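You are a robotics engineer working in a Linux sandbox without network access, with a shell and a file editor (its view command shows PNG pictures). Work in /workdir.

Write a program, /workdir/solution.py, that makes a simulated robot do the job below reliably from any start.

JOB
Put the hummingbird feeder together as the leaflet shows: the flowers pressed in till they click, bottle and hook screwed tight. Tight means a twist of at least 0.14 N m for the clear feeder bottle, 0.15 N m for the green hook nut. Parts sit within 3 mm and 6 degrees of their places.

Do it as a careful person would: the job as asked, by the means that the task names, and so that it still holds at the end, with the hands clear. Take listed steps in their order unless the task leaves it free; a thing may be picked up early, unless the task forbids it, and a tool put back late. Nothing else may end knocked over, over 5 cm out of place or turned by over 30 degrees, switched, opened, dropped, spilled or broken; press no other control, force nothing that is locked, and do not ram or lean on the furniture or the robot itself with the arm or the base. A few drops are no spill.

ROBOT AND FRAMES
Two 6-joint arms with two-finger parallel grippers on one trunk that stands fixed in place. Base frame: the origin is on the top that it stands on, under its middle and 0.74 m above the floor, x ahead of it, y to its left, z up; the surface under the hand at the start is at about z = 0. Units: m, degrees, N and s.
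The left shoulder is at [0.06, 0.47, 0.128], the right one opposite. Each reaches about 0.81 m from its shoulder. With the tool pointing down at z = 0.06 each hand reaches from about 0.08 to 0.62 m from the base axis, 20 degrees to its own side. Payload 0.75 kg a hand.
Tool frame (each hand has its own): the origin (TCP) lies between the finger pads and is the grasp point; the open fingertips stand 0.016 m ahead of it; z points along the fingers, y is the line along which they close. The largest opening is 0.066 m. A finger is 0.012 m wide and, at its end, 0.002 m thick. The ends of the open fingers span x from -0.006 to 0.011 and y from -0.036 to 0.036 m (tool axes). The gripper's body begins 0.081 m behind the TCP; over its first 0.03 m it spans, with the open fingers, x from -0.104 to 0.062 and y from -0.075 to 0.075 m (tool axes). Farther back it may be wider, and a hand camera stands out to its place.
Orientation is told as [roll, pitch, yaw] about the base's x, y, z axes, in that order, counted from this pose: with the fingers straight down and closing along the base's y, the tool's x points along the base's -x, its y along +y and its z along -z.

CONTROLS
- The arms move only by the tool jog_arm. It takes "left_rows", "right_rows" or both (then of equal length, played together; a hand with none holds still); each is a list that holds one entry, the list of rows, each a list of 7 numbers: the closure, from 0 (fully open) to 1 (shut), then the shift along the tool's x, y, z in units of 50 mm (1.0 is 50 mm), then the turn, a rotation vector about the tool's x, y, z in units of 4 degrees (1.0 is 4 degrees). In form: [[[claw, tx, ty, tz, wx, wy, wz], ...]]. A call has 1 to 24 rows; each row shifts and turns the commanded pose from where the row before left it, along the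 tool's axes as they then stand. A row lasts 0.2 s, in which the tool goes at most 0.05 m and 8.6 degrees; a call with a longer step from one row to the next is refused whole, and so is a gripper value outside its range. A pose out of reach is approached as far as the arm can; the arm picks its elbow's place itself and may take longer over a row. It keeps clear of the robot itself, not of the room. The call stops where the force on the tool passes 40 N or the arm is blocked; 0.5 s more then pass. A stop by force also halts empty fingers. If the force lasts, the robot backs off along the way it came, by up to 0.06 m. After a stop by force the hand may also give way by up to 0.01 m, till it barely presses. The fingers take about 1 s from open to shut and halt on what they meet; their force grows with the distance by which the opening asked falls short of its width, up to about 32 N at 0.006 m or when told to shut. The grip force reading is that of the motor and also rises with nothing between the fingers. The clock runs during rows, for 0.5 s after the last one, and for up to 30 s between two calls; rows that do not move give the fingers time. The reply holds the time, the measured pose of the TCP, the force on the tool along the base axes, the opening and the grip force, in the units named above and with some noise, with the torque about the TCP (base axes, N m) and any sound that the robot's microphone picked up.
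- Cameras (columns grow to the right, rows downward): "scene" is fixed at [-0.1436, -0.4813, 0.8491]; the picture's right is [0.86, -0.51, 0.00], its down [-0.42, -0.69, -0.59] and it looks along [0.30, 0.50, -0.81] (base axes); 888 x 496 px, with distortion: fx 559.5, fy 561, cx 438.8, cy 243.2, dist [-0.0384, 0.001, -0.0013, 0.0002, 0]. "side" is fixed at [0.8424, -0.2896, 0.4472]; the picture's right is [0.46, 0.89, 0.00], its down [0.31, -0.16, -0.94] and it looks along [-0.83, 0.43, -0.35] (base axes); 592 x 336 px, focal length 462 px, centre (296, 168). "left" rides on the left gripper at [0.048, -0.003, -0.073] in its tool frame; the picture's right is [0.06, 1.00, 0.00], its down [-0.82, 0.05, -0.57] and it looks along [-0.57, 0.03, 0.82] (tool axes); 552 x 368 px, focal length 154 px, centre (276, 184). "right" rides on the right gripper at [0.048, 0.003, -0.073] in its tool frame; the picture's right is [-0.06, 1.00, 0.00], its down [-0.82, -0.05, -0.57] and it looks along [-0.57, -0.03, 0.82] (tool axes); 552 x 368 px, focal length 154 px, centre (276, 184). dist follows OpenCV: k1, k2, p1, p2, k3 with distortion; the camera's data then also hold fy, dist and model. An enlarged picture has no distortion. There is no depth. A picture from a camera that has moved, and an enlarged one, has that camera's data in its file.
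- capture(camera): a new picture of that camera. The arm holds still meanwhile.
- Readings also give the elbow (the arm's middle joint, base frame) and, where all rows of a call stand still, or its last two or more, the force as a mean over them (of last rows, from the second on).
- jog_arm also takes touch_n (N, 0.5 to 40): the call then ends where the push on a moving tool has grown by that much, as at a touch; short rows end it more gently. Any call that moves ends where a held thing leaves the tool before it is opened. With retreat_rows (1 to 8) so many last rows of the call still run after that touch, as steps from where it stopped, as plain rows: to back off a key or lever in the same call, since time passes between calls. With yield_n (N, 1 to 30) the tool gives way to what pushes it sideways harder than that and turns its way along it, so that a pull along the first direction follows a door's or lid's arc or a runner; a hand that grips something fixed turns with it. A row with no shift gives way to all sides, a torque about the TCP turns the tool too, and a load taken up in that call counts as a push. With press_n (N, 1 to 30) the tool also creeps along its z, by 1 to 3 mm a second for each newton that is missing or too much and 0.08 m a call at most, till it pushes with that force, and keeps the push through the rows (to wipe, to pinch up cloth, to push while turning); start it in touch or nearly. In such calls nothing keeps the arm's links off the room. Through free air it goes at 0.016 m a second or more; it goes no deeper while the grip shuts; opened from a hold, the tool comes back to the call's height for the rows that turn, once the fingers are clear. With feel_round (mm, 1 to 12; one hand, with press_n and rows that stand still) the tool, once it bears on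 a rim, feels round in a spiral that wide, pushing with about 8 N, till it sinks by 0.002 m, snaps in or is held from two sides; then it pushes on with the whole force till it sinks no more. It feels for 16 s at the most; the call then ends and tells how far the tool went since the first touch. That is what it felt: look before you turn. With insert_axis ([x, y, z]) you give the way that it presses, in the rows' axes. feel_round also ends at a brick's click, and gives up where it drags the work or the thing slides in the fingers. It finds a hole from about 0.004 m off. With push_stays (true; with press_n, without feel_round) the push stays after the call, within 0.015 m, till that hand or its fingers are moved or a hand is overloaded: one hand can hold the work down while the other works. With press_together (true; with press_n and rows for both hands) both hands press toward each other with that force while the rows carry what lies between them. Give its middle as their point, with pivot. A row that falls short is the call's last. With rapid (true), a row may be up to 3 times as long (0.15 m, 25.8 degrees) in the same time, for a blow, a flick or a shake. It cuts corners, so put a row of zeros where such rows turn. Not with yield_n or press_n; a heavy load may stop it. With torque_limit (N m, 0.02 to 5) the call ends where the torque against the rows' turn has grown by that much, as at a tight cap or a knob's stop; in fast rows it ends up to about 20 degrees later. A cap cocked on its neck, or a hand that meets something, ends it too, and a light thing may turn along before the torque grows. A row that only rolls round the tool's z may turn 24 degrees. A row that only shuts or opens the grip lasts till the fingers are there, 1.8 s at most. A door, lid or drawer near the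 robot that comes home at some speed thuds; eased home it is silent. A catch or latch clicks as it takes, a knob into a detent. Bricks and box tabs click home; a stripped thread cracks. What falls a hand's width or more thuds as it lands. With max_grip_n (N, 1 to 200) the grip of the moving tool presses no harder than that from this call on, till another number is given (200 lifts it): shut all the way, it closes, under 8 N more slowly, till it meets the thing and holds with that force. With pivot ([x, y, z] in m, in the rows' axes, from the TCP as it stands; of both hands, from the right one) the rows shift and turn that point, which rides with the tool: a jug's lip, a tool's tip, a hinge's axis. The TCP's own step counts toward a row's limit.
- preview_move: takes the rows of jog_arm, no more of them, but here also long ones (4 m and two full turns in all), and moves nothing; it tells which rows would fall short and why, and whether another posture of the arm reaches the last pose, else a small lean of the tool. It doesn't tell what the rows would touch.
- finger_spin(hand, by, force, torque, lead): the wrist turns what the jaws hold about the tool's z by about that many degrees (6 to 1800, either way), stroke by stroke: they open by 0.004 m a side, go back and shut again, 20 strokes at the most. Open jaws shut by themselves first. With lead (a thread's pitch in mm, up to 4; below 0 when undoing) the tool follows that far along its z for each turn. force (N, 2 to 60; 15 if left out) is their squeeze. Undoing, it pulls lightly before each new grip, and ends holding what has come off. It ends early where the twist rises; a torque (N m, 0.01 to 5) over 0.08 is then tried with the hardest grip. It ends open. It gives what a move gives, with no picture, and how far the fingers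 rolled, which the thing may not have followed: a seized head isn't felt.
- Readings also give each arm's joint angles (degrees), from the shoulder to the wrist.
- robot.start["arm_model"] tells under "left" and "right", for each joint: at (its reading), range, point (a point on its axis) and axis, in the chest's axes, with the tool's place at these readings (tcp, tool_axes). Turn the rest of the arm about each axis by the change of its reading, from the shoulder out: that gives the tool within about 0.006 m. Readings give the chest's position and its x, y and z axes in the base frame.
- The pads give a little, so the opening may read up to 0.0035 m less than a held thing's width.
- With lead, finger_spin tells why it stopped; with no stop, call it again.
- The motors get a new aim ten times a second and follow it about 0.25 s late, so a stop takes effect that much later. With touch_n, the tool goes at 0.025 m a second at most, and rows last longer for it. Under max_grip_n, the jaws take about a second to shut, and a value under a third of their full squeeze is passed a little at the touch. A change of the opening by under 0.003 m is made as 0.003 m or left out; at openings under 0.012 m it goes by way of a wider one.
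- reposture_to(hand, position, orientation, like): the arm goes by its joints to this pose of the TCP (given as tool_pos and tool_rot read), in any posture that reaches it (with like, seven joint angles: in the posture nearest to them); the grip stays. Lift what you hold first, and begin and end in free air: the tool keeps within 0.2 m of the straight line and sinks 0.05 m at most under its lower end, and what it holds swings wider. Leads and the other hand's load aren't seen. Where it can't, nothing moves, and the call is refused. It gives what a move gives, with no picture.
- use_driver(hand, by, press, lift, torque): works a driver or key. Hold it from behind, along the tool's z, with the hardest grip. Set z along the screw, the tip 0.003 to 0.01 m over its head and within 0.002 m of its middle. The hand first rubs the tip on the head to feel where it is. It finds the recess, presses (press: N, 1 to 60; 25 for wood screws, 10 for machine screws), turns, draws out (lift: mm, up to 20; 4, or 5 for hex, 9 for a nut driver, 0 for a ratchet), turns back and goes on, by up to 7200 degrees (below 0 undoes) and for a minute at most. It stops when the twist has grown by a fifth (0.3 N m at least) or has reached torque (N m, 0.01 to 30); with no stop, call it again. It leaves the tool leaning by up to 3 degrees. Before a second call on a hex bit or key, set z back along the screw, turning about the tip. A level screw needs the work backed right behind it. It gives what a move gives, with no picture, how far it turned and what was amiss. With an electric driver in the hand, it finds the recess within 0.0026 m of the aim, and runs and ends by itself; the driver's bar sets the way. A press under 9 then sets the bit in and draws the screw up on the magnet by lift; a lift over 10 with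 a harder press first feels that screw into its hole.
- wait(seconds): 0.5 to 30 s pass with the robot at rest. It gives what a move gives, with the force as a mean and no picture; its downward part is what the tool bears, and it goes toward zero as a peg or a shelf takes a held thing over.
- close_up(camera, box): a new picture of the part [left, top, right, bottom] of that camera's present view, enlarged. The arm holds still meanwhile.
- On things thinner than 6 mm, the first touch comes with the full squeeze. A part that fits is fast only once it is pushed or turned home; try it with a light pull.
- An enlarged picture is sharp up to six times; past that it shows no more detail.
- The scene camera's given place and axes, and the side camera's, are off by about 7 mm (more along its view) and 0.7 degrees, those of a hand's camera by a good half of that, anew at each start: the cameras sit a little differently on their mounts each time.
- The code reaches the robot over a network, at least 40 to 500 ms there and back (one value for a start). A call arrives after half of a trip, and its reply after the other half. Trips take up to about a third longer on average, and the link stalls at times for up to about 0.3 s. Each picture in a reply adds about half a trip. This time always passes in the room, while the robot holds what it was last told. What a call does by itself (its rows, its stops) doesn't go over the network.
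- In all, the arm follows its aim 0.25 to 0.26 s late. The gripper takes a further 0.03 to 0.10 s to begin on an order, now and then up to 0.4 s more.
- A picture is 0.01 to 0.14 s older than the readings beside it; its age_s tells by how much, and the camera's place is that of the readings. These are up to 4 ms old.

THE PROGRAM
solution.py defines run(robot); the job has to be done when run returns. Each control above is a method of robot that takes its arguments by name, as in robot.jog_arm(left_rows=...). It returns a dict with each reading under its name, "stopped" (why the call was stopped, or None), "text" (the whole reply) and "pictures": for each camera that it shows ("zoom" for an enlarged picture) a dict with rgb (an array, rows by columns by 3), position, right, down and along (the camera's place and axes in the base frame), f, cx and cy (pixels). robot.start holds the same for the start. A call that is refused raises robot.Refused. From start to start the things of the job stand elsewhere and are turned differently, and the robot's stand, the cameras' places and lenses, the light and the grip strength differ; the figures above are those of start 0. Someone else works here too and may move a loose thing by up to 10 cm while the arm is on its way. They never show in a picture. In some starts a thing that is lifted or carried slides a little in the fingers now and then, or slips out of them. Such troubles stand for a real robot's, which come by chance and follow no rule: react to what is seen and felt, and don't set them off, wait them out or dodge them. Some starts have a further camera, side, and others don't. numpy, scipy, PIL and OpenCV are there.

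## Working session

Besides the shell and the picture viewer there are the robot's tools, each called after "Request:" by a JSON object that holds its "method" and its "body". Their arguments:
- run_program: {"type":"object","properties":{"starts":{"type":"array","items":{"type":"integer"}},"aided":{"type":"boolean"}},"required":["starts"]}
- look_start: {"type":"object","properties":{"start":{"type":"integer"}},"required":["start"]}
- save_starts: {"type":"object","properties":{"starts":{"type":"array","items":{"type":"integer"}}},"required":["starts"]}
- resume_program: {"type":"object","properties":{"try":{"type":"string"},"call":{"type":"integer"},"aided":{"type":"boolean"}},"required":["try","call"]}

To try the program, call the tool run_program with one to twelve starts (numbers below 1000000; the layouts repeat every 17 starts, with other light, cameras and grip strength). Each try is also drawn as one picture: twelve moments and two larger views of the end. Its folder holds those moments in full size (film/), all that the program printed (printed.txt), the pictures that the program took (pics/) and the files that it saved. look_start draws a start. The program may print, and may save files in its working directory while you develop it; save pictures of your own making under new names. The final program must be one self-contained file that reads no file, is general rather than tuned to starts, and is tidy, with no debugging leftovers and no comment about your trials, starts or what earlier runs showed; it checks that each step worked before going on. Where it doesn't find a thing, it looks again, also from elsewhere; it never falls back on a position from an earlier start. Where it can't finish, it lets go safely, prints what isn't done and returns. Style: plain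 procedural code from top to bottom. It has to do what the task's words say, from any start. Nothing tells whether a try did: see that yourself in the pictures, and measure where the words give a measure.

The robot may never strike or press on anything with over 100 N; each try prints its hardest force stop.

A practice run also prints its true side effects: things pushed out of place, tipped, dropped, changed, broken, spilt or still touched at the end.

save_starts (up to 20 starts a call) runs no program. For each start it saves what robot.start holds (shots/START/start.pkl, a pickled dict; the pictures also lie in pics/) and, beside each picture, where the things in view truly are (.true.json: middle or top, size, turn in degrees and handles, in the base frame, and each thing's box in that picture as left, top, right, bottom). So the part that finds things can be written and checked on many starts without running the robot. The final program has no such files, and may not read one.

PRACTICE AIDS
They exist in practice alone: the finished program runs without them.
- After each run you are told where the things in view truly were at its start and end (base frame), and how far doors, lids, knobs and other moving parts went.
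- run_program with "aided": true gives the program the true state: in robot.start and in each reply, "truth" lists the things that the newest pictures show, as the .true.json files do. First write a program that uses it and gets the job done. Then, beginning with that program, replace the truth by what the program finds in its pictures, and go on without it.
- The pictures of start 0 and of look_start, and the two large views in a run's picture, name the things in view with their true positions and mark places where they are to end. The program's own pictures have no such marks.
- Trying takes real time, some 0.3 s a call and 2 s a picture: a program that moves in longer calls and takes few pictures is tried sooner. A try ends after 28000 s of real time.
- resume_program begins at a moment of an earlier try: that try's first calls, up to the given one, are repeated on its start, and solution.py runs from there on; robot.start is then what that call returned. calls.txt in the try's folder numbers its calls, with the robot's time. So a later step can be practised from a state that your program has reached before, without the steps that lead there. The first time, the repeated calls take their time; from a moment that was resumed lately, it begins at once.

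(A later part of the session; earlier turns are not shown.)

```bash
cd /workdir; cat src/60_find.py src/30_motion.py
```

```text
# ---------------------------------------------------------------- finding parts

SWEEP = [(0.2, 0.0), (0.15, -0.2), (0.15, 0.2), (0.3, -0.15), (0.3, 0.15), (0.05, -0.3), (0.05, 0.3)]
MAP_PITCH = 5 * MM
MAP = np.stack(np.meshgrid(np.arange(-0.1, 0.45, MAP_PITCH), np.arange(-0.45, 0.45, MAP_PITCH), [0.0]), -1)[:, :, 0]


def taken(cell, shape, point):
    """Whether this place belongs to another part of the same colour, or to the robot."""
    rings = [("dish" if cell["fitted"] else "ring", 0.09)] * (not cell["failures"])
    others = {"roof": [("dish", 0.08)], "dish": [("roof", 0.05)], "nut": rings}.get(shape["name"], [])
    others = [(cell["at"][name][:3, 3], radius) for name, radius in others if name in cell["at"]]
    others += [(place(cell["at"]["dish"], seat[:3, 3]), 0.016 if cell["failures"] else 0.05)
               for part, seat in cell["fitted"] if part is FLOWER and shape is FLOWER]
    others += [(np.zeros(3), 0.06)] + [(arm["points"][1], 0.1) for arm in cell["arms"].values()]
    return any(size(middle[:2] - point[:2]) < radius for middle, radius in others)


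def candidates(cell, shape, view, middle, reach):
    """Scores and places where a picture's colours suit a part. After a failure the part may also lie on its side."""
    count = 8 if shape is FLOWER else 4
    looks = [shape] + [LYING_BOTTLE] * (shape is BOTTLE and cell["failures"] > 0)
    back, front = cell["span"][0] - 0.04, cell["span"][1] + 0.04
    return [(score, point) for one in looks for score, point in likely_places(one, view, middle, reach, count)
            if score > 0.33 and back < point[0] < front and not taken(cell, shape, point)]


def sightings(cell, shape, pictures):
    """Places where the fixed cameras' pictures seem to show a part, the likeliest first."""
    found = []
    for picture in pictures:
        view = view_of(picture, camera_of(picture), balance_of(picture))
        for score, point in candidates(cell, shape, view, (0.15, 0.0), 0.42):
            if point[0] > -0.12 and stretch(nearest_arm(cell, point, True), point) < 0.6:
                share = fit_afresh(shape, pose(point), view, (0.02, 0.02, 0.01, 1, 1, 20))[1]
                found.append((score + share, point))
    return [point for _, point in sorted(found, key=lambda entry: -entry[0])]


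def fixed_pictures(cell):
    if cell["working"]:
        park(cell, cell["arms"][cell["working"]])
    return [cell["robot"].capture(camera=name)["pictures"][name]
            for name in ("scene", "side") if name in cell["robot"].start["pictures"]]


def spot(arm, shape, where, view, afresh=False, others=()):
    """Fit a standing part in a view. Returns its pose, or None if it is not there."""
    others = held_parts(arm) + list(others)
    found, share = fit_near(shape, where, view, slack_for(arm, shape, 0.01), others)
    if afresh or share < GOOD_FIT[shape["name"]] + 0.2:
        likeliest = likely_places(shape, view, where[:3, 3], 0.03, 1)[0][1]
        for point in [where[:3, 3]] + [likeliest] * (size(likeliest - where[:3, 3]) > 5 * MM):
            again = fit_afresh(shape, pose(point, spin(yaw_of(where))), view, slack_for(arm, shape, 0.02), others)
            if again[1] > share + 0.02:
                found, share = again
    if share < GOOD_FIT[shape["name"]] or abs(found[2, 3] - where[2, 3]) > 0.03:
        return None
    found = level(arm, shape, found, shape["rest"])
    view["camera"] = true_pose(arm) @ arm["mount"]
    return found


def measure(arm, shape, where, afresh=False):
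    """Fit a standing part in a new close view."""
    return spot(arm, shape, where, look(arm, extent(shape, where, 14 * MM if afresh else 8 * MM)), afresh)


def hover(cell, arm, point, distance, best_lean=0):
    """Bring the hand's camera over a point, the fingers that far from it."""
    choices = [(0.1 * abs(lean - best_lean) + 40 * abs(aside),
                pose(point, tilted(yaw, lean)) @ pose((-0.01, aside, -distance)))
               for yaw in range(0, 360, 30) for lean in (0, 20, 40) for aside in (0.0, -0.09, 0.09)]
    if cell["failures"] and not arm["held"]:
        set_opening(arm, max(arm["width"], 0.045))
    goal = choices[easiest(arm, choices, arm["width"], obstacles(cell))][1]
    if crowding(hand_balls(arm["width"]), goal, obstacles(cell)) > 0.02:
        raise Trouble("there is no room to look from")
    travel(cell, arm, goal, min(0.12, distance + 0.05))


def measure_fallen(cell, arm, shape, point):
    """Fit a part that may have fallen, from here and again from nearer. Returns its pose or None."""
    radius = max(breadth(cell, shape["name"]), shape["solids"][:, 3].max() * 0.8) + 0.012
    middle = point + UP * min(FALLS[shape["name"]][2], 0.022)
    for nearer in (False, True):
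        if nearer:
            hover(cell, arm, middle, 0.03 + radius, 20)
        where, share = fit_fallen(shape, middle, look(arm, middle + [bearing(45 * k) * radius for k in range(8)]))
        middle = middle_of(shape, where)
        poor = share < GOOD_FIT[shape["name"]] - 0.1 * (not nearer)
        if poor or not -0.01 < middle[2] < 0.07 or taken(cell, shape, middle):
            return None
    return where


def overview(cell, arm):
    """A whole view from the hand's camera. Notes where it shows nothing on the top but the red and green parts."""
    view = look(arm)
    pixels, depth = project(view, MAP)
    table, red, green, wood = [inside(view, pixels) & (depth > 0.02) & (sample(colour(view, tint), pixels) > 0.5)
                               for tint in ("table", "red", "green", "wood")]
    cell["bare"] = (cell["bare"] | table | red | green) & ~(wood & ~red)
    return view


def look_from_above(cell, arm, shape, point):
    """Search round a place with the hand's camera. Returns the part's pose or None."""
    top = shape["rest"] + shape["solids"][:, 3].max()
    hover(cell, arm, np.r_[point[:2], top], 0.07 if top > 0.1 else 0.16)
    wary = cell["failures"] > 0 and shape["name"] in FALLS
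    places = candidates(cell, shape, overview(cell, arm), point, 0.2 if wary else 0.135)
    places.sort(key=lambda entry: size(entry[1][:2] - point[:2]) * (10 if wary else 1) - entry[0])
    for _, at in places[:5 if wary else 3]:
        where = measure(arm, shape, pose(at), afresh=True)
        if wary and (where is None or abs(where[2, 3] - shape["rest"]) > 3 * MM):
            fallen = measure_fallen(cell, arm, shape, at)
            where = where if fallen is None else fallen
        if where is not None and not taken(cell, shape, where[:3, 3]):
            return where
    return None


def find(cell, shape, arm=None):
    """Find a part: where it was last seen, then where the fixed cameras show it, then all over the top."""
    name = shape["name"]
    for stage in range(3):
        if stage == 0:
            points = [cell["at"][name][:3, 3]] if name in cell["at"] else []
        elif stage == 1:
            points = sightings(cell, shape, fixed_pictures(cell))[:3]
        else:
            points = [np.array(point) for point in SWEEP] * (cell["failures"] > 0)
        for point in points:
            seeker = arm if arm and stretch(arm, point) < 0.66 else nearest_arm(cell, point)
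            try:
                where = look_from_above(cell, call_up(cell, seeker), shape, point)
            except Trouble as trouble:
                print(f"Looking for the {name}: {trouble}.")
                continue
            if where is not None:
                cell["at"][name] = where
                return where
    raise Trouble(f"the {name} was not found")


def follow_part(cell, arm, shape):
    """Measure a part on the top again."""
    where = cell["at"][shape["name"]]
    if tilt_of(where) > 5 or abs(where[2, 3] - shape["rest"]) > 6 * MM:
        where = fit_loosely(shape, [where], look(arm, extent(shape, where, 12 * MM)))
    else:
        where = measure(arm, shape, where)
    if where is None:
        raise Trouble(f"the {shape['name']} is no longer where it stood")
    cell["at"][shape["name"]] = where
    return where


def measure_held(arm, view, slides=(0.0,), swivels=(0.0,)):
    """Fit the held part in a view; it may have slid and swivelled in the fingers. Returns whether it is there."""
    shape, hold = arm["held"]
    tool = view["camera"] @ inverse(arm["mount"])
    where = fit_loosely(shape, [shifted(tool @ pose(PAD, turn([0, swivel, 0])) @ pose(-PAD) @ hold, -UP * slide)
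                                for slide in slides for swivel in swivels], view)
    if where is not None:
        arm["held"] = (shape, inverse(tool) @ where)
    return where is not None


def check_held(arm):
    if measure_held(arm, look(arm, extent(*held_parts(arm)[0]))):
        return
    if not measure_held(arm, look(arm, extent(*held_parts(arm)[0], 0.02)), (0.0, 0.01, 0.02, 0.03), (0.0, -0.25, 0.25)):
        raise Trouble(f"the {arm['held'][0]['name']} is not in the hand as it was gripped")


def check_both(cell, arm, seat):
    """Fit the held part and the feeder in one view. Returns how far the part is from its seat (in the dish's frame)."""
    view = look(arm, np.vstack([extent(cell["feeder"], cell["at"]["dish"]), extent(*held_parts(arm)[0])]))
    if not measure_held(arm, view):
        check_held(arm)
    dish = spot(arm, cell["feeder"], cell["at"]["dish"], view)
    if dish is None:
        dish = measure(arm, cell["feeder"], cell["at"]["dish"], afresh=True)
    if dish is None:
        raise Trouble("the dish is no longer where it stood")
    cell["at"]["dish"] = dish
    return held_parts(arm)[0][1][:3, 3] - (dish @ seat)[:3, 3]


def inspect(cell, arm, shape, seat):
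    """Look for a part about that seat, also from a bit higher. Returns its pose in the dish's frame, or None."""
    for attempt in range(3):
        if attempt:
            rise(arm, 0.015)
        dish = cell["at"]["dish"]
        view = look(arm, np.vstack([extent(cell["feeder"], dish), extent(shape, dish @ seat)]))
        dish = spot(arm, cell["feeder"], dish, view, others=[(shape, dish @ seat)])
        if dish is not None:
            cell["at"]["dish"] = dish
            slack = (1.5 * MM, 1.5 * MM, 4 * MM, 3, 3, 10)
            where, share = fit(shape, dish @ seat, view, (4, 2, 1.2, 1), slack, [(cell["feeder"], dish)])
            if share > GOOD_FIT[shape["name"]]:
                return inverse(dish) @ where
    if dish is None:
        raise Trouble("the dish is no longer where it stood")
    return None

# ---------------------------------------------------------------- arms

JOINTS = [0, 1, 3, 4, 5, 6]
SHOULDER, ROLL = 1, 5
STIFFNESS = np.array([90.0, 370.0, 260.0, 30.0, 30.0, 6.5])
FRICTION_LAG = np.radians([0.12, 0.82, 0.28, 0.14, 0.16, 0.1])
STEP_SCATTER = np.radians([0.1, 0.14, 0.18, 0.08, 0.08, 0.08])
FULL_OPENING = 0.066
TIP = 0.016
TOUCH = 6.0


class Trouble(Exception):
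    """A step did not work."""


def new_arm(robot, hand):
    start = robot.start
    model = start["arm_model"][hand]
    chest = pose(start["chest position"], Rotation.from_matrix(np.array(start["chest axes"]).T).as_matrix())
    arm = {"robot": robot, "hand": hand, "grip": 0.0, "play": np.zeros(6), "held": None, "heard": "", "leeway": 0.0,
           "zero": np.radians(np.array(model["at"])[JOINTS]),
           "limits": np.radians(np.array(model["range"])[JOINTS]),
           "axes": unit(np.array(model["axis"])[JOINTS]) @ chest[:3, :3].T,
           "points": place(chest, np.array(model["point"])[JOINTS]),
           "tool": chest @ pose(model["tcp"], Rotation.from_matrix(np.array(model["tool_axes"]).T).as_matrix()),
           "offsets": np.zeros(6), "doubt": np.diag(np.radians([0.7, 1.0, 1.2, 2.0, 2.0, 1.5]) ** 2)}
    arm["length"] = size(arm["points"][2] - arm["points"][1]) + size(arm["points"][4] - arm["points"][2])
    take_readings(arm, start)
    arm["given_mount"] = inverse(arm["read"]) @ camera_of(start["pictures"][hand])
    arm.update(mount=arm["given_mount"], levelled_at=arm["joints"], balance=balance_of(start["pictures"][hand]),
               wide=view_of(start["pictures"][hand], np.eye(4)))
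    return arm


def chain(arm, joints):
    """The tool's pose and Jacobian at these joint angles."""
    t, axes, points = np.eye(4), [], []
    turns = Rotation.from_rotvec(arm["axes"] * (joints - arm["zero"])[:, None]).as_matrix()
    for axis, point, rotation in zip(arm["axes"], arm["points"], turns):
        axes.append(t[:3, :3] @ axis)
        points.append(place(t, point))
        t = t @ pose(point - rotation @ point, rotation)
    t = t @ arm["tool"]
    return t, np.vstack([np.cross(axes, t[:3, 3] - np.array(points)).T, np.array(axes).T])


def joints_for(arm, goal, joints):
    for _ in range(30):
        t, jacobian = chain(arm, joints)
        step = np.linalg.solve(jacobian.T @ jacobian + 1e-7 * np.eye(6), jacobian.T @ difference(t, goal))
        joints = joints + step * min(1.0, 0.4 / max(np.abs(step).max(), 1e-9))
        if np.abs(step).max() < 1e-5:
            break
    return joints


def take_readings(arm, reply):
    hand = arm["hand"]
    rotation = Rotation.from_euler("xyz", reply[hand + "_tool_rot"], degrees=True).as_matrix() @ DOWNWARD
    arm["read"] = pose(reply[hand + "_tool_pos"], rotation)
    arm["joints"] = joints_for(arm, arm["read"], np.radians(np.array(reply[hand + "_joint angles"])[JOINTS]))
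    arm["force"] = np.array(reply.get(hand + "_mean force", reply[hand + "_ft_force"]))
    arm["moment"] = np.array(reply[hand + "_moment"])
    arm["width"] = reply[hand + "_width"]


def true_pose(arm, joints=None):
    """Where the tool is, with the joints' offsets as far as they are known."""
    return chain(arm, (arm["joints"] if joints is None else joints) + arm["offsets"])[0]


def note_joints(arm, joints):
    """The joints have crept or been pushed to these angles while the motors' aim stayed."""
    most = np.maximum(np.abs(arm["play"]), FRICTION_LAG)
    arm.update(play=np.clip(arm["play"] + arm["joints"] - joints, -most, most), joints=joints)


def rows_through(poses, grip):
    rows = []
    for a, b in zip(poses, poses[1:]):
        shift, rotation = (inverse(a) @ b)[:3, 3], turn_of((inverse(a) @ b)[:3, :3])
        count = int(max(size(shift) / 0.048, np.degrees(size(rotation)) / 8.4)) + 1
        for k in range(count):
            step = turn(-rotation * k / count) @ shift / count
            rows.append([float(x) for x in np.r_[grip, step / 0.05, np.degrees(rotation) / count / 4]])
    return rows


def jog(arm, rows, **options):
    """Play the rows. Returns the last reply."""
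    for k in range(0, len(rows), 24):
        reply = arm["robot"].jog_arm(**{arm["hand"] + "_rows": [rows[k:k + 24]]}, **options)
        take_readings(arm, reply)
        arm["heard"] += reply["text"]
        if reply["stopped"]:
            break
    return reply


def still(arm, count=1):
    return [[float(arm["grip"]), 0.0, 0.0, 0.0, 0.0, 0.0, 0.0]] * count


def drive(arm, aims, rest=2, **options):
    """Lead the motors' aim through these joint angles, and note by how much the joints then trail it."""
    rows = rows_through([chain(arm, a)[0] for a in [arm["joints"] + arm["play"], *aims]], arm["grip"])
    reply = jog(arm, rows + still(arm, rest), **options)
    arm["play"] = (aims[-1] - arm["joints"]) * (not reply["stopped"])
    return reply


def follow(arm, path, **options):
    """Drive the joints along a path, each led by as much as its friction makes it lag."""
    before, lead, aims = arm["joints"], arm["play"], []
    for previous, joints in zip([before] + path, path):
        wanted = np.where(np.abs(joints - previous) > 1e-4, np.sign(joints - previous) * FRICTION_LAG, lead)
        if not aims and len(path) > 1 and np.abs(wanted - lead).max() > 5e-3:
            aims.append(previous + wanted)
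        lead = wanted
        aims.append(joints + lead)
    reply = drive(arm, aims, **options)
    asked, went = path[-1] - before, arm["joints"] - before
    slid = (np.abs(asked) > 1e-4) & (went * np.sign(asked) > np.radians(0.12)) | (np.abs(went[:ROLL]).max() > 0.05)
    most = np.maximum(np.abs(lead), FRICTION_LAG)
    arm["play"] = np.clip(np.where(slid & (not reply["stopped"]), lead, arm["play"]), -most, most)
    if reply["stopped"]:
        raise Trouble(f"the {arm['hand']} arm was stopped on its way")
    short = difference(true_pose(arm), true_pose(arm, path[-1]))
    if size(short[:3]) > 0.03 or np.degrees(size(short[3:])) > 6:
        arm["play"] = np.zeros(6)
        raise Trouble(f"the {arm['hand']} arm fell short of its goal")


def shift_aim(arm, change):
    """Change the motors' aim gently by these angles."""
    first = arm["joints"] + arm["play"]
    count = int(np.degrees(max(np.abs(change[:3]).max() / 0.3, np.abs(change).max() / 1.5))) + 1
    return drive(arm, [first + change * (k + 1) / count for k in range(count)])


def sink(arm, depth):
    """Feel downward by the shoulder alone, which keeps the hand from straying sideways. Returns how far it went."""
    before, jacobian = chain(arm, arm["joints"] + arm["offsets"])
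    step = -depth / jacobian[2, SHOULDER]
    shift_aim(arm, (step + np.sign(step) * FRICTION_LAG - arm["play"]) * np.eye(6)[SHOULDER])
    most = np.where(np.arange(6) == SHOULDER, np.inf, FRICTION_LAG)
    arm["play"] = np.clip(arm["play"], -most, most)
    return before[2, 3] - true_pose(arm)[2, 3]


def arc_drift(arm, point):
    """How far sideways a point goes while the shoulder sinks it by the last few millimetres."""
    out = point - arm["points"][1]
    return out * [1, 1, 0] * 4.5 * MM * out[2] / size(out[:2]) ** 2


def strayed(arm, stance):
    """By what angles the joints are off from holding the tool straight over or under its stance."""
    here = true_pose(arm)
    wanted = pose(np.r_[stance[:2, 3], here[2, 3]], swing(here[:3, 2], stance[:3, 2]) @ here[:3, :3])
    off = arm["joints"] + arm["offsets"] - joints_for(arm, wanted, arm["joints"] + arm["offsets"])
    return off * (np.arange(6) != ROLL)


def bear_down(arm, stance, force, tries=4):
    """Press straight down with that force on what the hand holds, and keep the soft joints from bending aside."""
    for _ in range(tries):
        lacking = min(force - arm["force"][2], 10.0)
        if abs(lacking) < 2.5:
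            break
        levers = chain(arm, arm["joints"] + arm["offsets"])[1][2]
        change = -lacking * levers / STIFFNESS - 0.7 * strayed(arm, stance)
        down = -np.sign(levers[SHOULDER])
        change[SHOULDER] += down * max(0.0, 0.7 * FRICTION_LAG[SHOULDER] - down * arm["play"][SHOULDER])
        shift_aim(arm, change)


def ease_off(arm, stance):
    """Take the load off, so that the hand stays in its place when it opens."""
    shift_aim(arm, -arm["play"] - strayed(arm, stance))


def roll_sense(arm):
    """The sign of the wrist's roll that turns the tool clockwise, seen from above."""
    return -np.sign(chain(arm, arm["joints"])[1][5, ROLL])


def roll_room(arm):
    """By how many degrees the wrist can still roll clockwise."""
    return np.degrees(arm["limits"][ROLL, 1] - roll_sense(arm) * arm["joints"][ROLL]) - 5


def roll(arm, degrees, pace, **options):
    """Roll the wrist clockwise, by pace degrees a row at the most."""
    count = int(np.ceil(abs(degrees) / pace))
    before, turned = arm["joints"], np.radians(degrees) * roll_sense(arm) * np.eye(6)[ROLL]
    reply = jog(arm, [still(arm)[0][:6] + [degrees / count / 4]] * count + still(arm, 2), **options)
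    arm["play"] = (arm["play"] + before + turned - arm["joints"]) * (not reply["stopped"])
    return reply


def twist(arm):
    """The clockwise torque on what the hand holds, from its reading and from how far the wrist trails its aim."""
    return 0.7 * arm["moment"][2] + 0.3 * STIFFNESS[ROLL] * arm["play"][ROLL] * roll_sense(arm)


def straight_path(arm, goal, step, joints=None):
    """Joint angles along the straight way to a true pose; the wrist rolls the way that its range allows."""
    joints = arm["joints"] if joints is None else joints
    here = true_pose(arm, joints)
    lean = turn_of(swing(here[:3, 2], goal[:3, 2]))
    rolled = heading((goal[:3, :3].T @ turn(lean) @ here[:3, :3])[0])
    best = None
    for angle in sorted((rolled, rolled - 360, rolled + 360), key=abs)[:2]:
        count = int(max(1, np.ceil(size(goal[:3, 3] - here[:3, 3]) / step),
                        np.ceil(np.hypot(angle, np.degrees(size(lean))) / 6.8)))
        path, at = [], joints + arm["offsets"]
        for t in np.arange(1, count + 1) / count:
            at = joints_for(arm, pose(here[:3, 3] + t * (goal[:3, 3] - here[:3, 3]),
                                      turn(lean * t) @ here[:3, :3] @ spin(angle * t)), at)
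            path.append(at - arm["offsets"])
        excess = max(0.0, abs(path[-1][5]) - arm["limits"][5, 1] + 0.03)
        if best is None or excess < best[0]:
            best = (excess, path)
        if excess == 0:
            break
    return best[1]


def move(arm, goal, step=0.03, **options):
    follow(arm, straight_path(arm, goal, step), **options)


def trim(arm, goal, point=(0.0, 0.0, TIP), flat=0.6 * MM, tall=1.2 * MM, tilt=1.0, tries=4):
    """Bring a point of the tool to its goal with as few and as fine joints as will do. It gives up at a touch."""
    for attempt in range(tries + 1):
        here, jacobian = chain(arm, arm["joints"] + arm["offsets"])
        lever = here[:3, :3] @ np.array(point)
        error = difference(here, goal)
        error[:3] = place(goal, point) - place(here, point)
        done = size(error[:2]) < flat and abs(error[2]) < tall and np.degrees(size(error[3:])) < tilt * 1.3
        if done or attempt == tries or arm["force"][2] > TOUCH:
            return done
        jacobian[:3] += np.cross(jacobian[3:].T, lever).T
        weights = 1 / np.array([flat, flat, tall] + [np.radians(tilt)] * 3)
        slopes, error = jacobian * weights[:, None], error * weights
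        best = None
        for pattern in range(1, 64):
            used = np.array([pattern >> k & 1 for k in range(6)], bool)
            step = np.zeros(6)
            step[used] = np.linalg.lstsq(slopes[:, used], error, rcond=None)[0]
            cost = size(slopes @ step - error) ** 2 + 0.5 * ((slopes * STEP_SCATTER)[:, used] ** 2).sum()
            if best is None or cost < best[0]:
                best = (cost, step)
        count = int(np.ceil(max(np.abs(best[1]).max() / 0.03, 1)))
        follow(arm, [arm["joints"] + best[1] * (k + 1) / count for k in range(count)])


def set_opening(arm, width):
    arm["grip"] = float(np.clip(1 - width / FULL_OPENING, 0, 1))
    before = arm["joints"]
    jog(arm, still(arm))
    now, arm["joints"] = arm["joints"], before
    note_joints(arm, now)


def touch_down(arm, depth):
    """Feel downward by about that far, or till the hand or its load rests on something. Returns how far it went."""
    gone, more = 0.0, 0.0
    for _ in range(3 + int(depth / (4 * MM))):
        if arm["force"][2] > 4.0 or gone > depth - MM:
            break
        went = sink(arm, np.clip(depth - gone, 3 * MM, 5 * MM) + more)
        gone, more = gone + went, (more + 1.2 * MM) * (went < MM)
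    return gone
```

```bash
cd /workdir; cat src/65_handle.py
```

```text
# ---------------------------------------------------------------- handling parts

# How wide the fingers open for a part, how wide it is between them, and how far they sink round it.
GRIPS = {"dish": (0.048, 0.035, 0.016), "ring": (0.016, 0.006, 0.016), "flower": (0.04, 0.026, 0.009),
         "bottle": (FULL_OPENING, 0.051, 0.04), "roof": (0.04, 0.0215, 0.014), "nut": (0.04, 0.024, 0.02)}
STUD_GRIP = (0.03, 0.007, 0.012)
BOTTLE_GRIP, NUT_GRIP, HOOK_GRIP = 0.105, 0.0205, 0.0375
ENTERED = 3.4 * MM
# How far the hand may lean with its fingertips near the top, and how far a part may be tilted for its usual holds.
MOST_LEAN = 38
MOST_TILT = {"dish": 20, "ring": 30, "flower": 60, "bottle": 100, "roof": 30, "nut": 15}


def tip_hold(height, yaw, lean):
    """The tool in a part's frame, with its fingertips round the part's axis and no lower than that height."""
    return pose(UP * (height + 5 * MM * np.sin(np.radians(abs(lean)))), tilted(yaw, lean)) @ pose(-PAD)


def axial_holds(height, yaws):
    """Holds in which the wrist rolls about the part's axis."""
    return [(0.0, pose(UP * height, tilted(yaw, 0))) for yaw in yaws]


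BOTTLE_HOLDS = [(0.1 * abs(lean - 15), tip_hold(0.1, yaw, lean))
                for yaw in range(0, 360, 15) for lean in (0, 15, 30, 45)]


def take(cell, arm, shape, holds, grip=None):
    """Grip a part with the easiest of these (cost, tool in the part's frame) holds, and lift it."""
    name = shape["name"]
    opening, width, above = arm["gripping"] = grip or GRIPS[name]
    tools = [settled(cell["at"][name]) @ hold for _, hold in holds]
    choices = [(cost + 40 * abs(tool[2, 1]), tool) for (cost, _), tool in zip(holds, tools)]
    cylinders = obstacles(cell, name)
    k = easiest(arm, choices, opening, cylinders, above + 0.025)
    if crowding(hand_balls(opening) * [1, 1, 1, 1, 0], choices[k][1], cylinders[cylinders[:, 4] < 1]) > 3 * MM:
        raise Trouble(f"there is no room to grip the {name}")
    set_opening(arm, opening)
    travel(cell, arm, within_reach(arm, shifted(choices[k][1], UP * (above + 0.025))), LOW)
    for height in (above + 0.004, 0.004, 0.0, 0.0):
        goal = shifted(settled(follow_part(cell, arm, shape)) @ holds[k][1], UP * height)
        off = place(goal, PAD) - place(true_pose(arm), PAD)
        if height == 0.0 and size(off[:2]) < 1.2 * MM and abs(off[2]) < 1.5 * MM:
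            break
        if size(off) > 4 * MM:
            move(arm, goal, step=0.012)
        trim(arm, goal, PAD, *((1.5 * MM, 2.5 * MM) if height else (0.8 * MM, 1.2 * MM)), tries=2 if height else 4)
        if height == 0.0 and arm["force"][2] > TOUCH:
            ease_off(arm, true_pose(arm))
            break
    set_opening(arm, 0.0)
    jog(arm, still(arm, 2))
    if abs(arm["width"] - width) > 4 * MM:
        let_go(arm, opening, above + 0.02)
        raise Trouble(f"the fingers did not close on the {name}")
    stood = cell["at"].pop(name)
    arm.update(held=(shape, inverse(true_pose(arm)) @ settled(stood)), held_width=arm["width"], taken_at=stood)
    move(arm, within_reach(arm, shifted(true_pose(arm), UP * 0.022)), step=0.006)
    check_held(arm)


def let_go(arm, opening, height):
    set_opening(arm, opening)
    arm["held"] = None
    rise(arm, height)


def foot(shape, where):
    """The height of a part's lowest point."""
    return min(where[2, 3], place(where, shape["edges"][:, :3])[:, 2].min())


def put_down(cell, arm, point):
    """Stand the held part on the bare top, as upright as the hand can lean."""
    shape, hold = arm["held"]
    opening, _, above = arm["gripping"]
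    lean = turn_of(swing(hold[2, :3], -UP)) * (shape["solids"][:, 3].max() < 0.1)
    resting = pose(rotation=turn(unit(lean) * max(0.0, size(lean) - np.radians(MOST_LEAN))))
    choices = [(0.0, pose(point - UP * foot(shape, resting), spin(yaw)) @ resting @ inverse(hold))
               for yaw in range(0, 360, 15)]
    goal = choices[easiest(arm, choices, opening, obstacles(cell), 0.03)][1]
    travel(cell, arm, shifted(goal, UP * 0.008), LOW)
    measure_held(arm, look(arm, extent(*held_parts(arm)[0])))
    touch_down(arm, foot(*held_parts(arm)[0]) + 4 * MM)
    ease_off(arm, true_pose(arm))
    if foot(*held_parts(arm)[0]) > 0.015:
        raise Trouble(f"the {shape['name']} did not get down to the top")
    cell["at"][shape["name"]] = held_parts(arm)[0][1]
    let_go(arm, opening, above + 0.02)


def aim_over(cell, arm, seat, height, tolerance, tries):
    """Bring the held part that high over its seat (in the dish's frame). Only the ring is turned to suit it."""
    shape, where = held_parts(arm)[0]
    target = shifted(cell["at"]["dish"] @ seat, UP * height)
    if shape is not RING:
        target = pose(target[:3, 3], swing(where[:3, 2], target[:3, 2]) @ where[:3, :3])
    goal, lead = target @ inverse(arm["held"][1]), arm["held"][1][:3, 3]
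    if size(target[:3, 3] - where[:3, 3]) > 4 * MM:
        move(arm, goal, step=0.012)
    trim(arm, goal, lead, flat=tolerance, tall=1.6 * MM, tries=tries)


def line_up(cell, arm, seat, heights, tolerance):
    """Bring the held part over its seat, lower and lower, till it is seen to be in line."""
    for height in heights + heights[-1:] * 3:
        last = height == heights[-1]
        aim_over(cell, arm, seat, height, tolerance * (0.8 if last else 1.5), 7 if last else 2)
        off = check_both(cell, arm, seat)
        if last and size(off[:2]) < tolerance:
            break
    return off


def enter(cell, arm, seat, mouth, tolerance):
    """Let the held part well down into its opening, whose mouth is that high over the seat; try again if it misses."""
    where = cell["at"]["dish"] @ seat
    allowing = inverse(cell["at"]["dish"]) @ shifted(where, -arc_drift(arm, where[:3, 3]))
    for _ in range(8):
        off = line_up(cell, arm, allowing, [mouth + 3 * MM], tolerance)
        touch_down(arm, off[2] - mouth + ENTERED + 2 * MM)
        off = check_both(cell, arm, seat)
        if off[2] > mouth - ENTERED and size(off[:2]) < 1.6 * MM:
            stance = true_pose(arm)
            bear_down(arm, stance, 10, 2)
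            ease_off(arm, stance)
            off = check_both(cell, arm, seat)
        if off[2] < mouth - ENTERED and size(off[:2]) < 2 * MM:
            return off
        sink(arm, min(off[2] - mouth, 0.0) - 4 * MM)
    raise Trouble(f"the {arm['held'][0]['name']} did not go in")


def carry_over(cell, arm, seats, height):
    """Carry the held part to that height over the easiest of these (cost, seat) choices. Returns the seat."""
    choices = [(cost, upright(cell["at"]["dish"]) @ seat @ inverse(arm["held"][1])) for cost, seat in seats]
    k = easiest(arm, choices, GRIPS[arm["held"][0]["name"]][0], obstacles(cell), height)
    cell["seat"] = seats[k][1]
    travel(cell, arm, within_reach(arm, shifted(choices[k][1], UP * height)), LOW)
    check_both(cell, arm, seats[k][1])
    return seats[k][1]


def add_to_feeder(cell, shape, seat):
    cell["fitted"].append((shape, seat))
    cell.update(feeder=joined(cell["feeder"], shape, seat), loose=None, seat=None)


# ---------------------------------------------------------------- screwing

TIGHT = 0.23


def with_room_to_roll(cell, arm, height):
    """Seats at that height, each with a cost that grows as the wrist has less room to roll clockwise from it."""
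    seats = [pose(UP * height, spin(yaw)) for yaw in range(0, 360, 15)]
    tools = [upright(cell["at"]["dish"]) @ seat @ inverse(arm["held"][1]) for seat in seats]
    return [(6 * roll_sense(arm) * posture(arm, tool)[0][ROLL], seat) for tool, seat in zip(tools, seats)]


def regrip(arm, height, degrees=None, beside=0.0):
    """Open, roll the wrist (all the way back, if not told) and grip the part on the feeder anew along its axis."""
    shape, where = held_parts(arm)[0]
    set_opening(arm, GRIPS[shape["name"]][0])
    for rolled in (False, True):
        goal = pose(where[:3, 3] + UP * height, tilted(heading(true_pose(arm)[:3, 1]) - 90, 0)) @ pose((-beside, 0, 0))
        if size(difference(true_pose(arm), goal) * [1, 1, 1, 0.05, 0.05, 0]) > 4 * MM:
            move(arm, goal, step=0.008)
        if not rolled:
            roll(arm, roll_room(arm) - 335 if degrees is None else degrees, 16)
    trim(arm, goal, flat=1.4 * MM, tall=1.8 * MM, tilt=1.3, tries=5)
    set_opening(arm, 0.0)
    arm.update(held=(shape, inverse(true_pose(arm)) @ where), held_width=arm["width"])


def run_down(cell, arm, seat, grip_height, force):
    """Turn the held part clockwise, stroke by stroke, till it is felt and seen to have met its seat."""
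    before = np.inf
    for _ in range(7):
        stance, met = true_pose(arm), False
        while roll_room(arm) > 30 and not met:
            bear_down(arm, stance, force, 2)
            met = roll(arm, min(roll_room(arm), 130), 6, torque_limit=0.08)["stopped"] or twist(arm) > 0.12
        ease_off(arm, stance)
        height = check_both(cell, arm, seat)[2]
        if height < 1.5 * MM and (met or height > before - 0.7 * MM):
            return
        before = height
        regrip(arm, grip_height)
    raise Trouble(f"the {arm['held'][0]['name']} did not screw down")


def tighten(arm, force):
    """Twist in small steps, pressing ever harder so that the feeder cannot turn along. Returns whether it got tight."""
    stance, twists, tight = true_pose(arm), [0.0], False
    bear_down(arm, stance, force)
    while not tight and roll_room(arm) > 3 and len(twists) < 24:
        roll(arm, min(roll_room(arm), 2.0 if twists[-1] > 0.14 else 4.0), 1.5)
        twists.append(twist(arm))
        tight = np.mean(twists[-2:]) > TIGHT or len(twists) > 10 and np.mean(twists[-6:]) > 0.85 * TIGHT
        bear_down(arm, stance, force + min(sum(t > 0.14 for t in twists), 5), 0 if tight else 1)
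    ease_off(arm, stance)
    return tight


# ---------------------------------------------------------------- making room to work

# How far from an arm's shoulder the feeder may stand for that arm to fit each part.
WORKING_REACH = {"ring": 0.63, "flower": 0.56, "bottle": 0.55, "roof": 0.595, "nut": 0.512}
NUT_CLEARANCE = 0.155


def breadth(cell, name):
    return max(row[2] for row in BULK["ring" if name == "dish" and cell["fitted"] else name]) * MM


def room_on_top(cell, but):
    """For each place of the map, how far the bare top reaches round it once these parts are gone."""
    bare = cell["bare"].copy()
    for name, where in cell["at"].items():
        distance = np.linalg.norm(MAP[..., :2] - where[:2, 3], axis=-1)
        radius = breadth(cell, name)
        bare = bare | (distance < radius + 0.012) if name in but else bare & (distance > radius)
    bare = cv2.morphologyEx(np.uint8(bare), cv2.MORPH_CLOSE, np.ones((3, 3)))
    return cv2.distanceTransform(np.pad(bare, 1), cv2.DIST_L2, 5)[1:-1, 1:-1] * MAP_PITCH


def unfitness(cell, points):
    """By how much the feeder would stand amiss at these places for the arms to fit the parts that are left."""
    lacks = [0.125 - np.linalg.norm(points[..., :2], axis=-1), points[..., 0] - cell["span"][1] + 0.06]
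    for name, reach in WORKING_REACH.items():
        if name in cell["at"] or holder(cell, name):
            arm = holder(cell, name) or nearest_arm(cell, cell["at"][name][:3, 3], True)
            lacks.append(stretch(arm, points) - reach)
    return np.max(lacks, axis=0)


def best_place(near, lack):
    """The place of the map that lacks least, and is nearest to a point."""
    costs = np.linalg.norm(MAP - near * [1, 1, 0], axis=-1) + 20 * lack
    return MAP[np.unravel_index(costs.argmin(), costs.shape)]


def put_aside(cell, arm, keep_off=()):
    """Stand the held part on a free place near where it was taken, away from these (place, distance) pairs."""
    radius = breadth(cell, arm["held"][0]["name"])
    lack = np.maximum(max(radius + 0.015, 0.045) - room_on_top(cell, ()), 0) + np.maximum(stretch(arm, MAP) - 0.47, 0)
    lack += np.maximum(MAP[..., 0] - cell["span"][1] + max(radius, 0.04), 0) + np.maximum(0.05 - MAP[..., 0], 0)
    keep_off = [*keep_off, (np.zeros(3), 0.15), (arm["points"][1], 0.26)]
    keep_off += [(cell["at"][name][:3, 3], 0.13) for name in ("bottle", "dish") if name in cell["at"]]
    for point, distance in keep_off:
        lack += np.maximum(distance - np.linalg.norm(MAP[..., :2] - point[:2], axis=-1), 0)
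    put_down(cell, arm, best_place(arm["taken_at"][:3, 3], lack))


def stand_up(cell, arm, shape):
    """Take a part that lies with the hand leaning one way, and put it down with the hand leaning the other way."""
    where = cell["at"][shape["name"]]
    middle = middle_of(shape, where) - UP * 2 * MM
    holds = [inverse(where) @ pose(middle, tilted(heading(where[:3, 2]) + yaw, lean)) @ pose(-PAD)
             for yaw in range(0, 360, 10) for lean in (MOST_LEAN, -MOST_LEAN)]
    take(cell, arm, shape, [(angle_between(hold[:3, 2], -UP) + 100 * abs(hold[2, 1]), hold) for hold in holds])
    put_aside(cell, arm)


def find_to_take(cell, shape):
    """Find a part with the empty hand that is nearest to it, and stand it up if need be. Returns that arm."""
    for _ in range(4):
        arm = nearest_arm(cell, find(cell, shape)[:3, 3])
        if arm["hand"] != cell["working"]:
            find(cell, shape, arm)
        if tilt_of(cell["at"][shape["name"]]) < MOST_TILT[shape["name"]]:
            return call_up(cell, arm)
        stand_up(cell, call_up(cell, arm), shape)
    raise Trouble(f"the {shape['name']} would not stand")


def can_take(cell, name):
    """Whether a part stands within reach of an empty hand."""
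    return name in cell["at"] and stretch(nearest_arm(cell, cell["at"][name][:3, 3]), cell["at"][name][:3, 3]) < 0.57


def move_nut(cell, feeder_places):
    """Stand the nut where a hand can come straight down on it past the roof."""
    holds = [(0.1 * abs(lean), tip_hold(4 * MM, yaw, lean)) for yaw in range(0, 360, 30) for lean in (0, 20, 35, -20)]
    arm = find_to_take(cell, NUT)
    take(cell, arm, NUT, holds)
    put_aside(cell, arm, [(point, NUT_CLEARANCE + 0.02) for point in feeder_places])


def move_feeder(cell):
    """Stand the feeder where the arms can work on it."""
    gone = ("dish", "nut") if can_take(cell, "nut") else ("dish",)
    stood = cell["at"]["dish"][:3, 3]
    lack = np.maximum(unfitness(cell, MAP) + 0.012, 0) + np.maximum(0.092 - room_on_top(cell, gone), 0)
    point = best_place(stood, lack)
    if "nut" in gone and size(cell["at"]["nut"][:2, 3] - point[:2]) < 0.11:
        move_nut(cell, [point, stood])
    arm = find_to_take(cell, cell["feeder"])
    if unfitness(cell, cell["at"]["dish"][:3, 3]) < -0.006:
        return
    fitted = [shape["name"] for shape, _ in cell["fitted"]]
    if "roof" in fitted:
        holds = [(0.1 * lean, tip_hold(NUT_SEAT + 2.5 * MM, yaw, lean))
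                 for yaw in range(0, 360, 30) for lean in (0, 20)]
        take(cell, arm, cell["feeder"], holds, STUD_GRIP)
    elif "bottle" in fitted:
        holds = [(cost, pose(UP * BOTTLE_SEAT) @ hold) for cost, hold in BOTTLE_HOLDS]
        take(cell, arm, cell["feeder"], holds, GRIPS["bottle"])
    else:
        take(cell, arm, cell["feeder"], [(0.0, tip_hold(30 * MM, yaw, 0)) for yaw in range(0, 360, 90)])
    put_down(cell, arm, point)


def make_room(cell):
    """Move the feeder and the nut if they stand amiss for what is left to do. Returns whether they did."""
    far = unfitness(cell, cell["at"]["dish"][:3, 3]) > 0 and can_take(cell, "dish")
    if far:
        move_feeder(cell)
    near = can_take(cell, "nut") and size(cell["at"]["nut"][:2, 3] - cell["at"]["dish"][:2, 3]) < NUT_CLEARANCE
    if near:
        move_nut(cell, [cell["at"]["dish"][:3, 3]])
    return far or near


def fetch(cell, shape, holds):
    """Find a part and take it, unless a hand holds it already, and make room to fit it. Returns its arm."""
    arm = holder(cell, shape["name"])
    if arm:
        make_room(cell)
        check_held(arm)
        return call_up(cell, arm)
    arm = find_to_take(cell, shape)
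    if make_room(cell):
        arm = find_to_take(cell, shape)
    take(cell, arm, shape, holds)
    return arm
```

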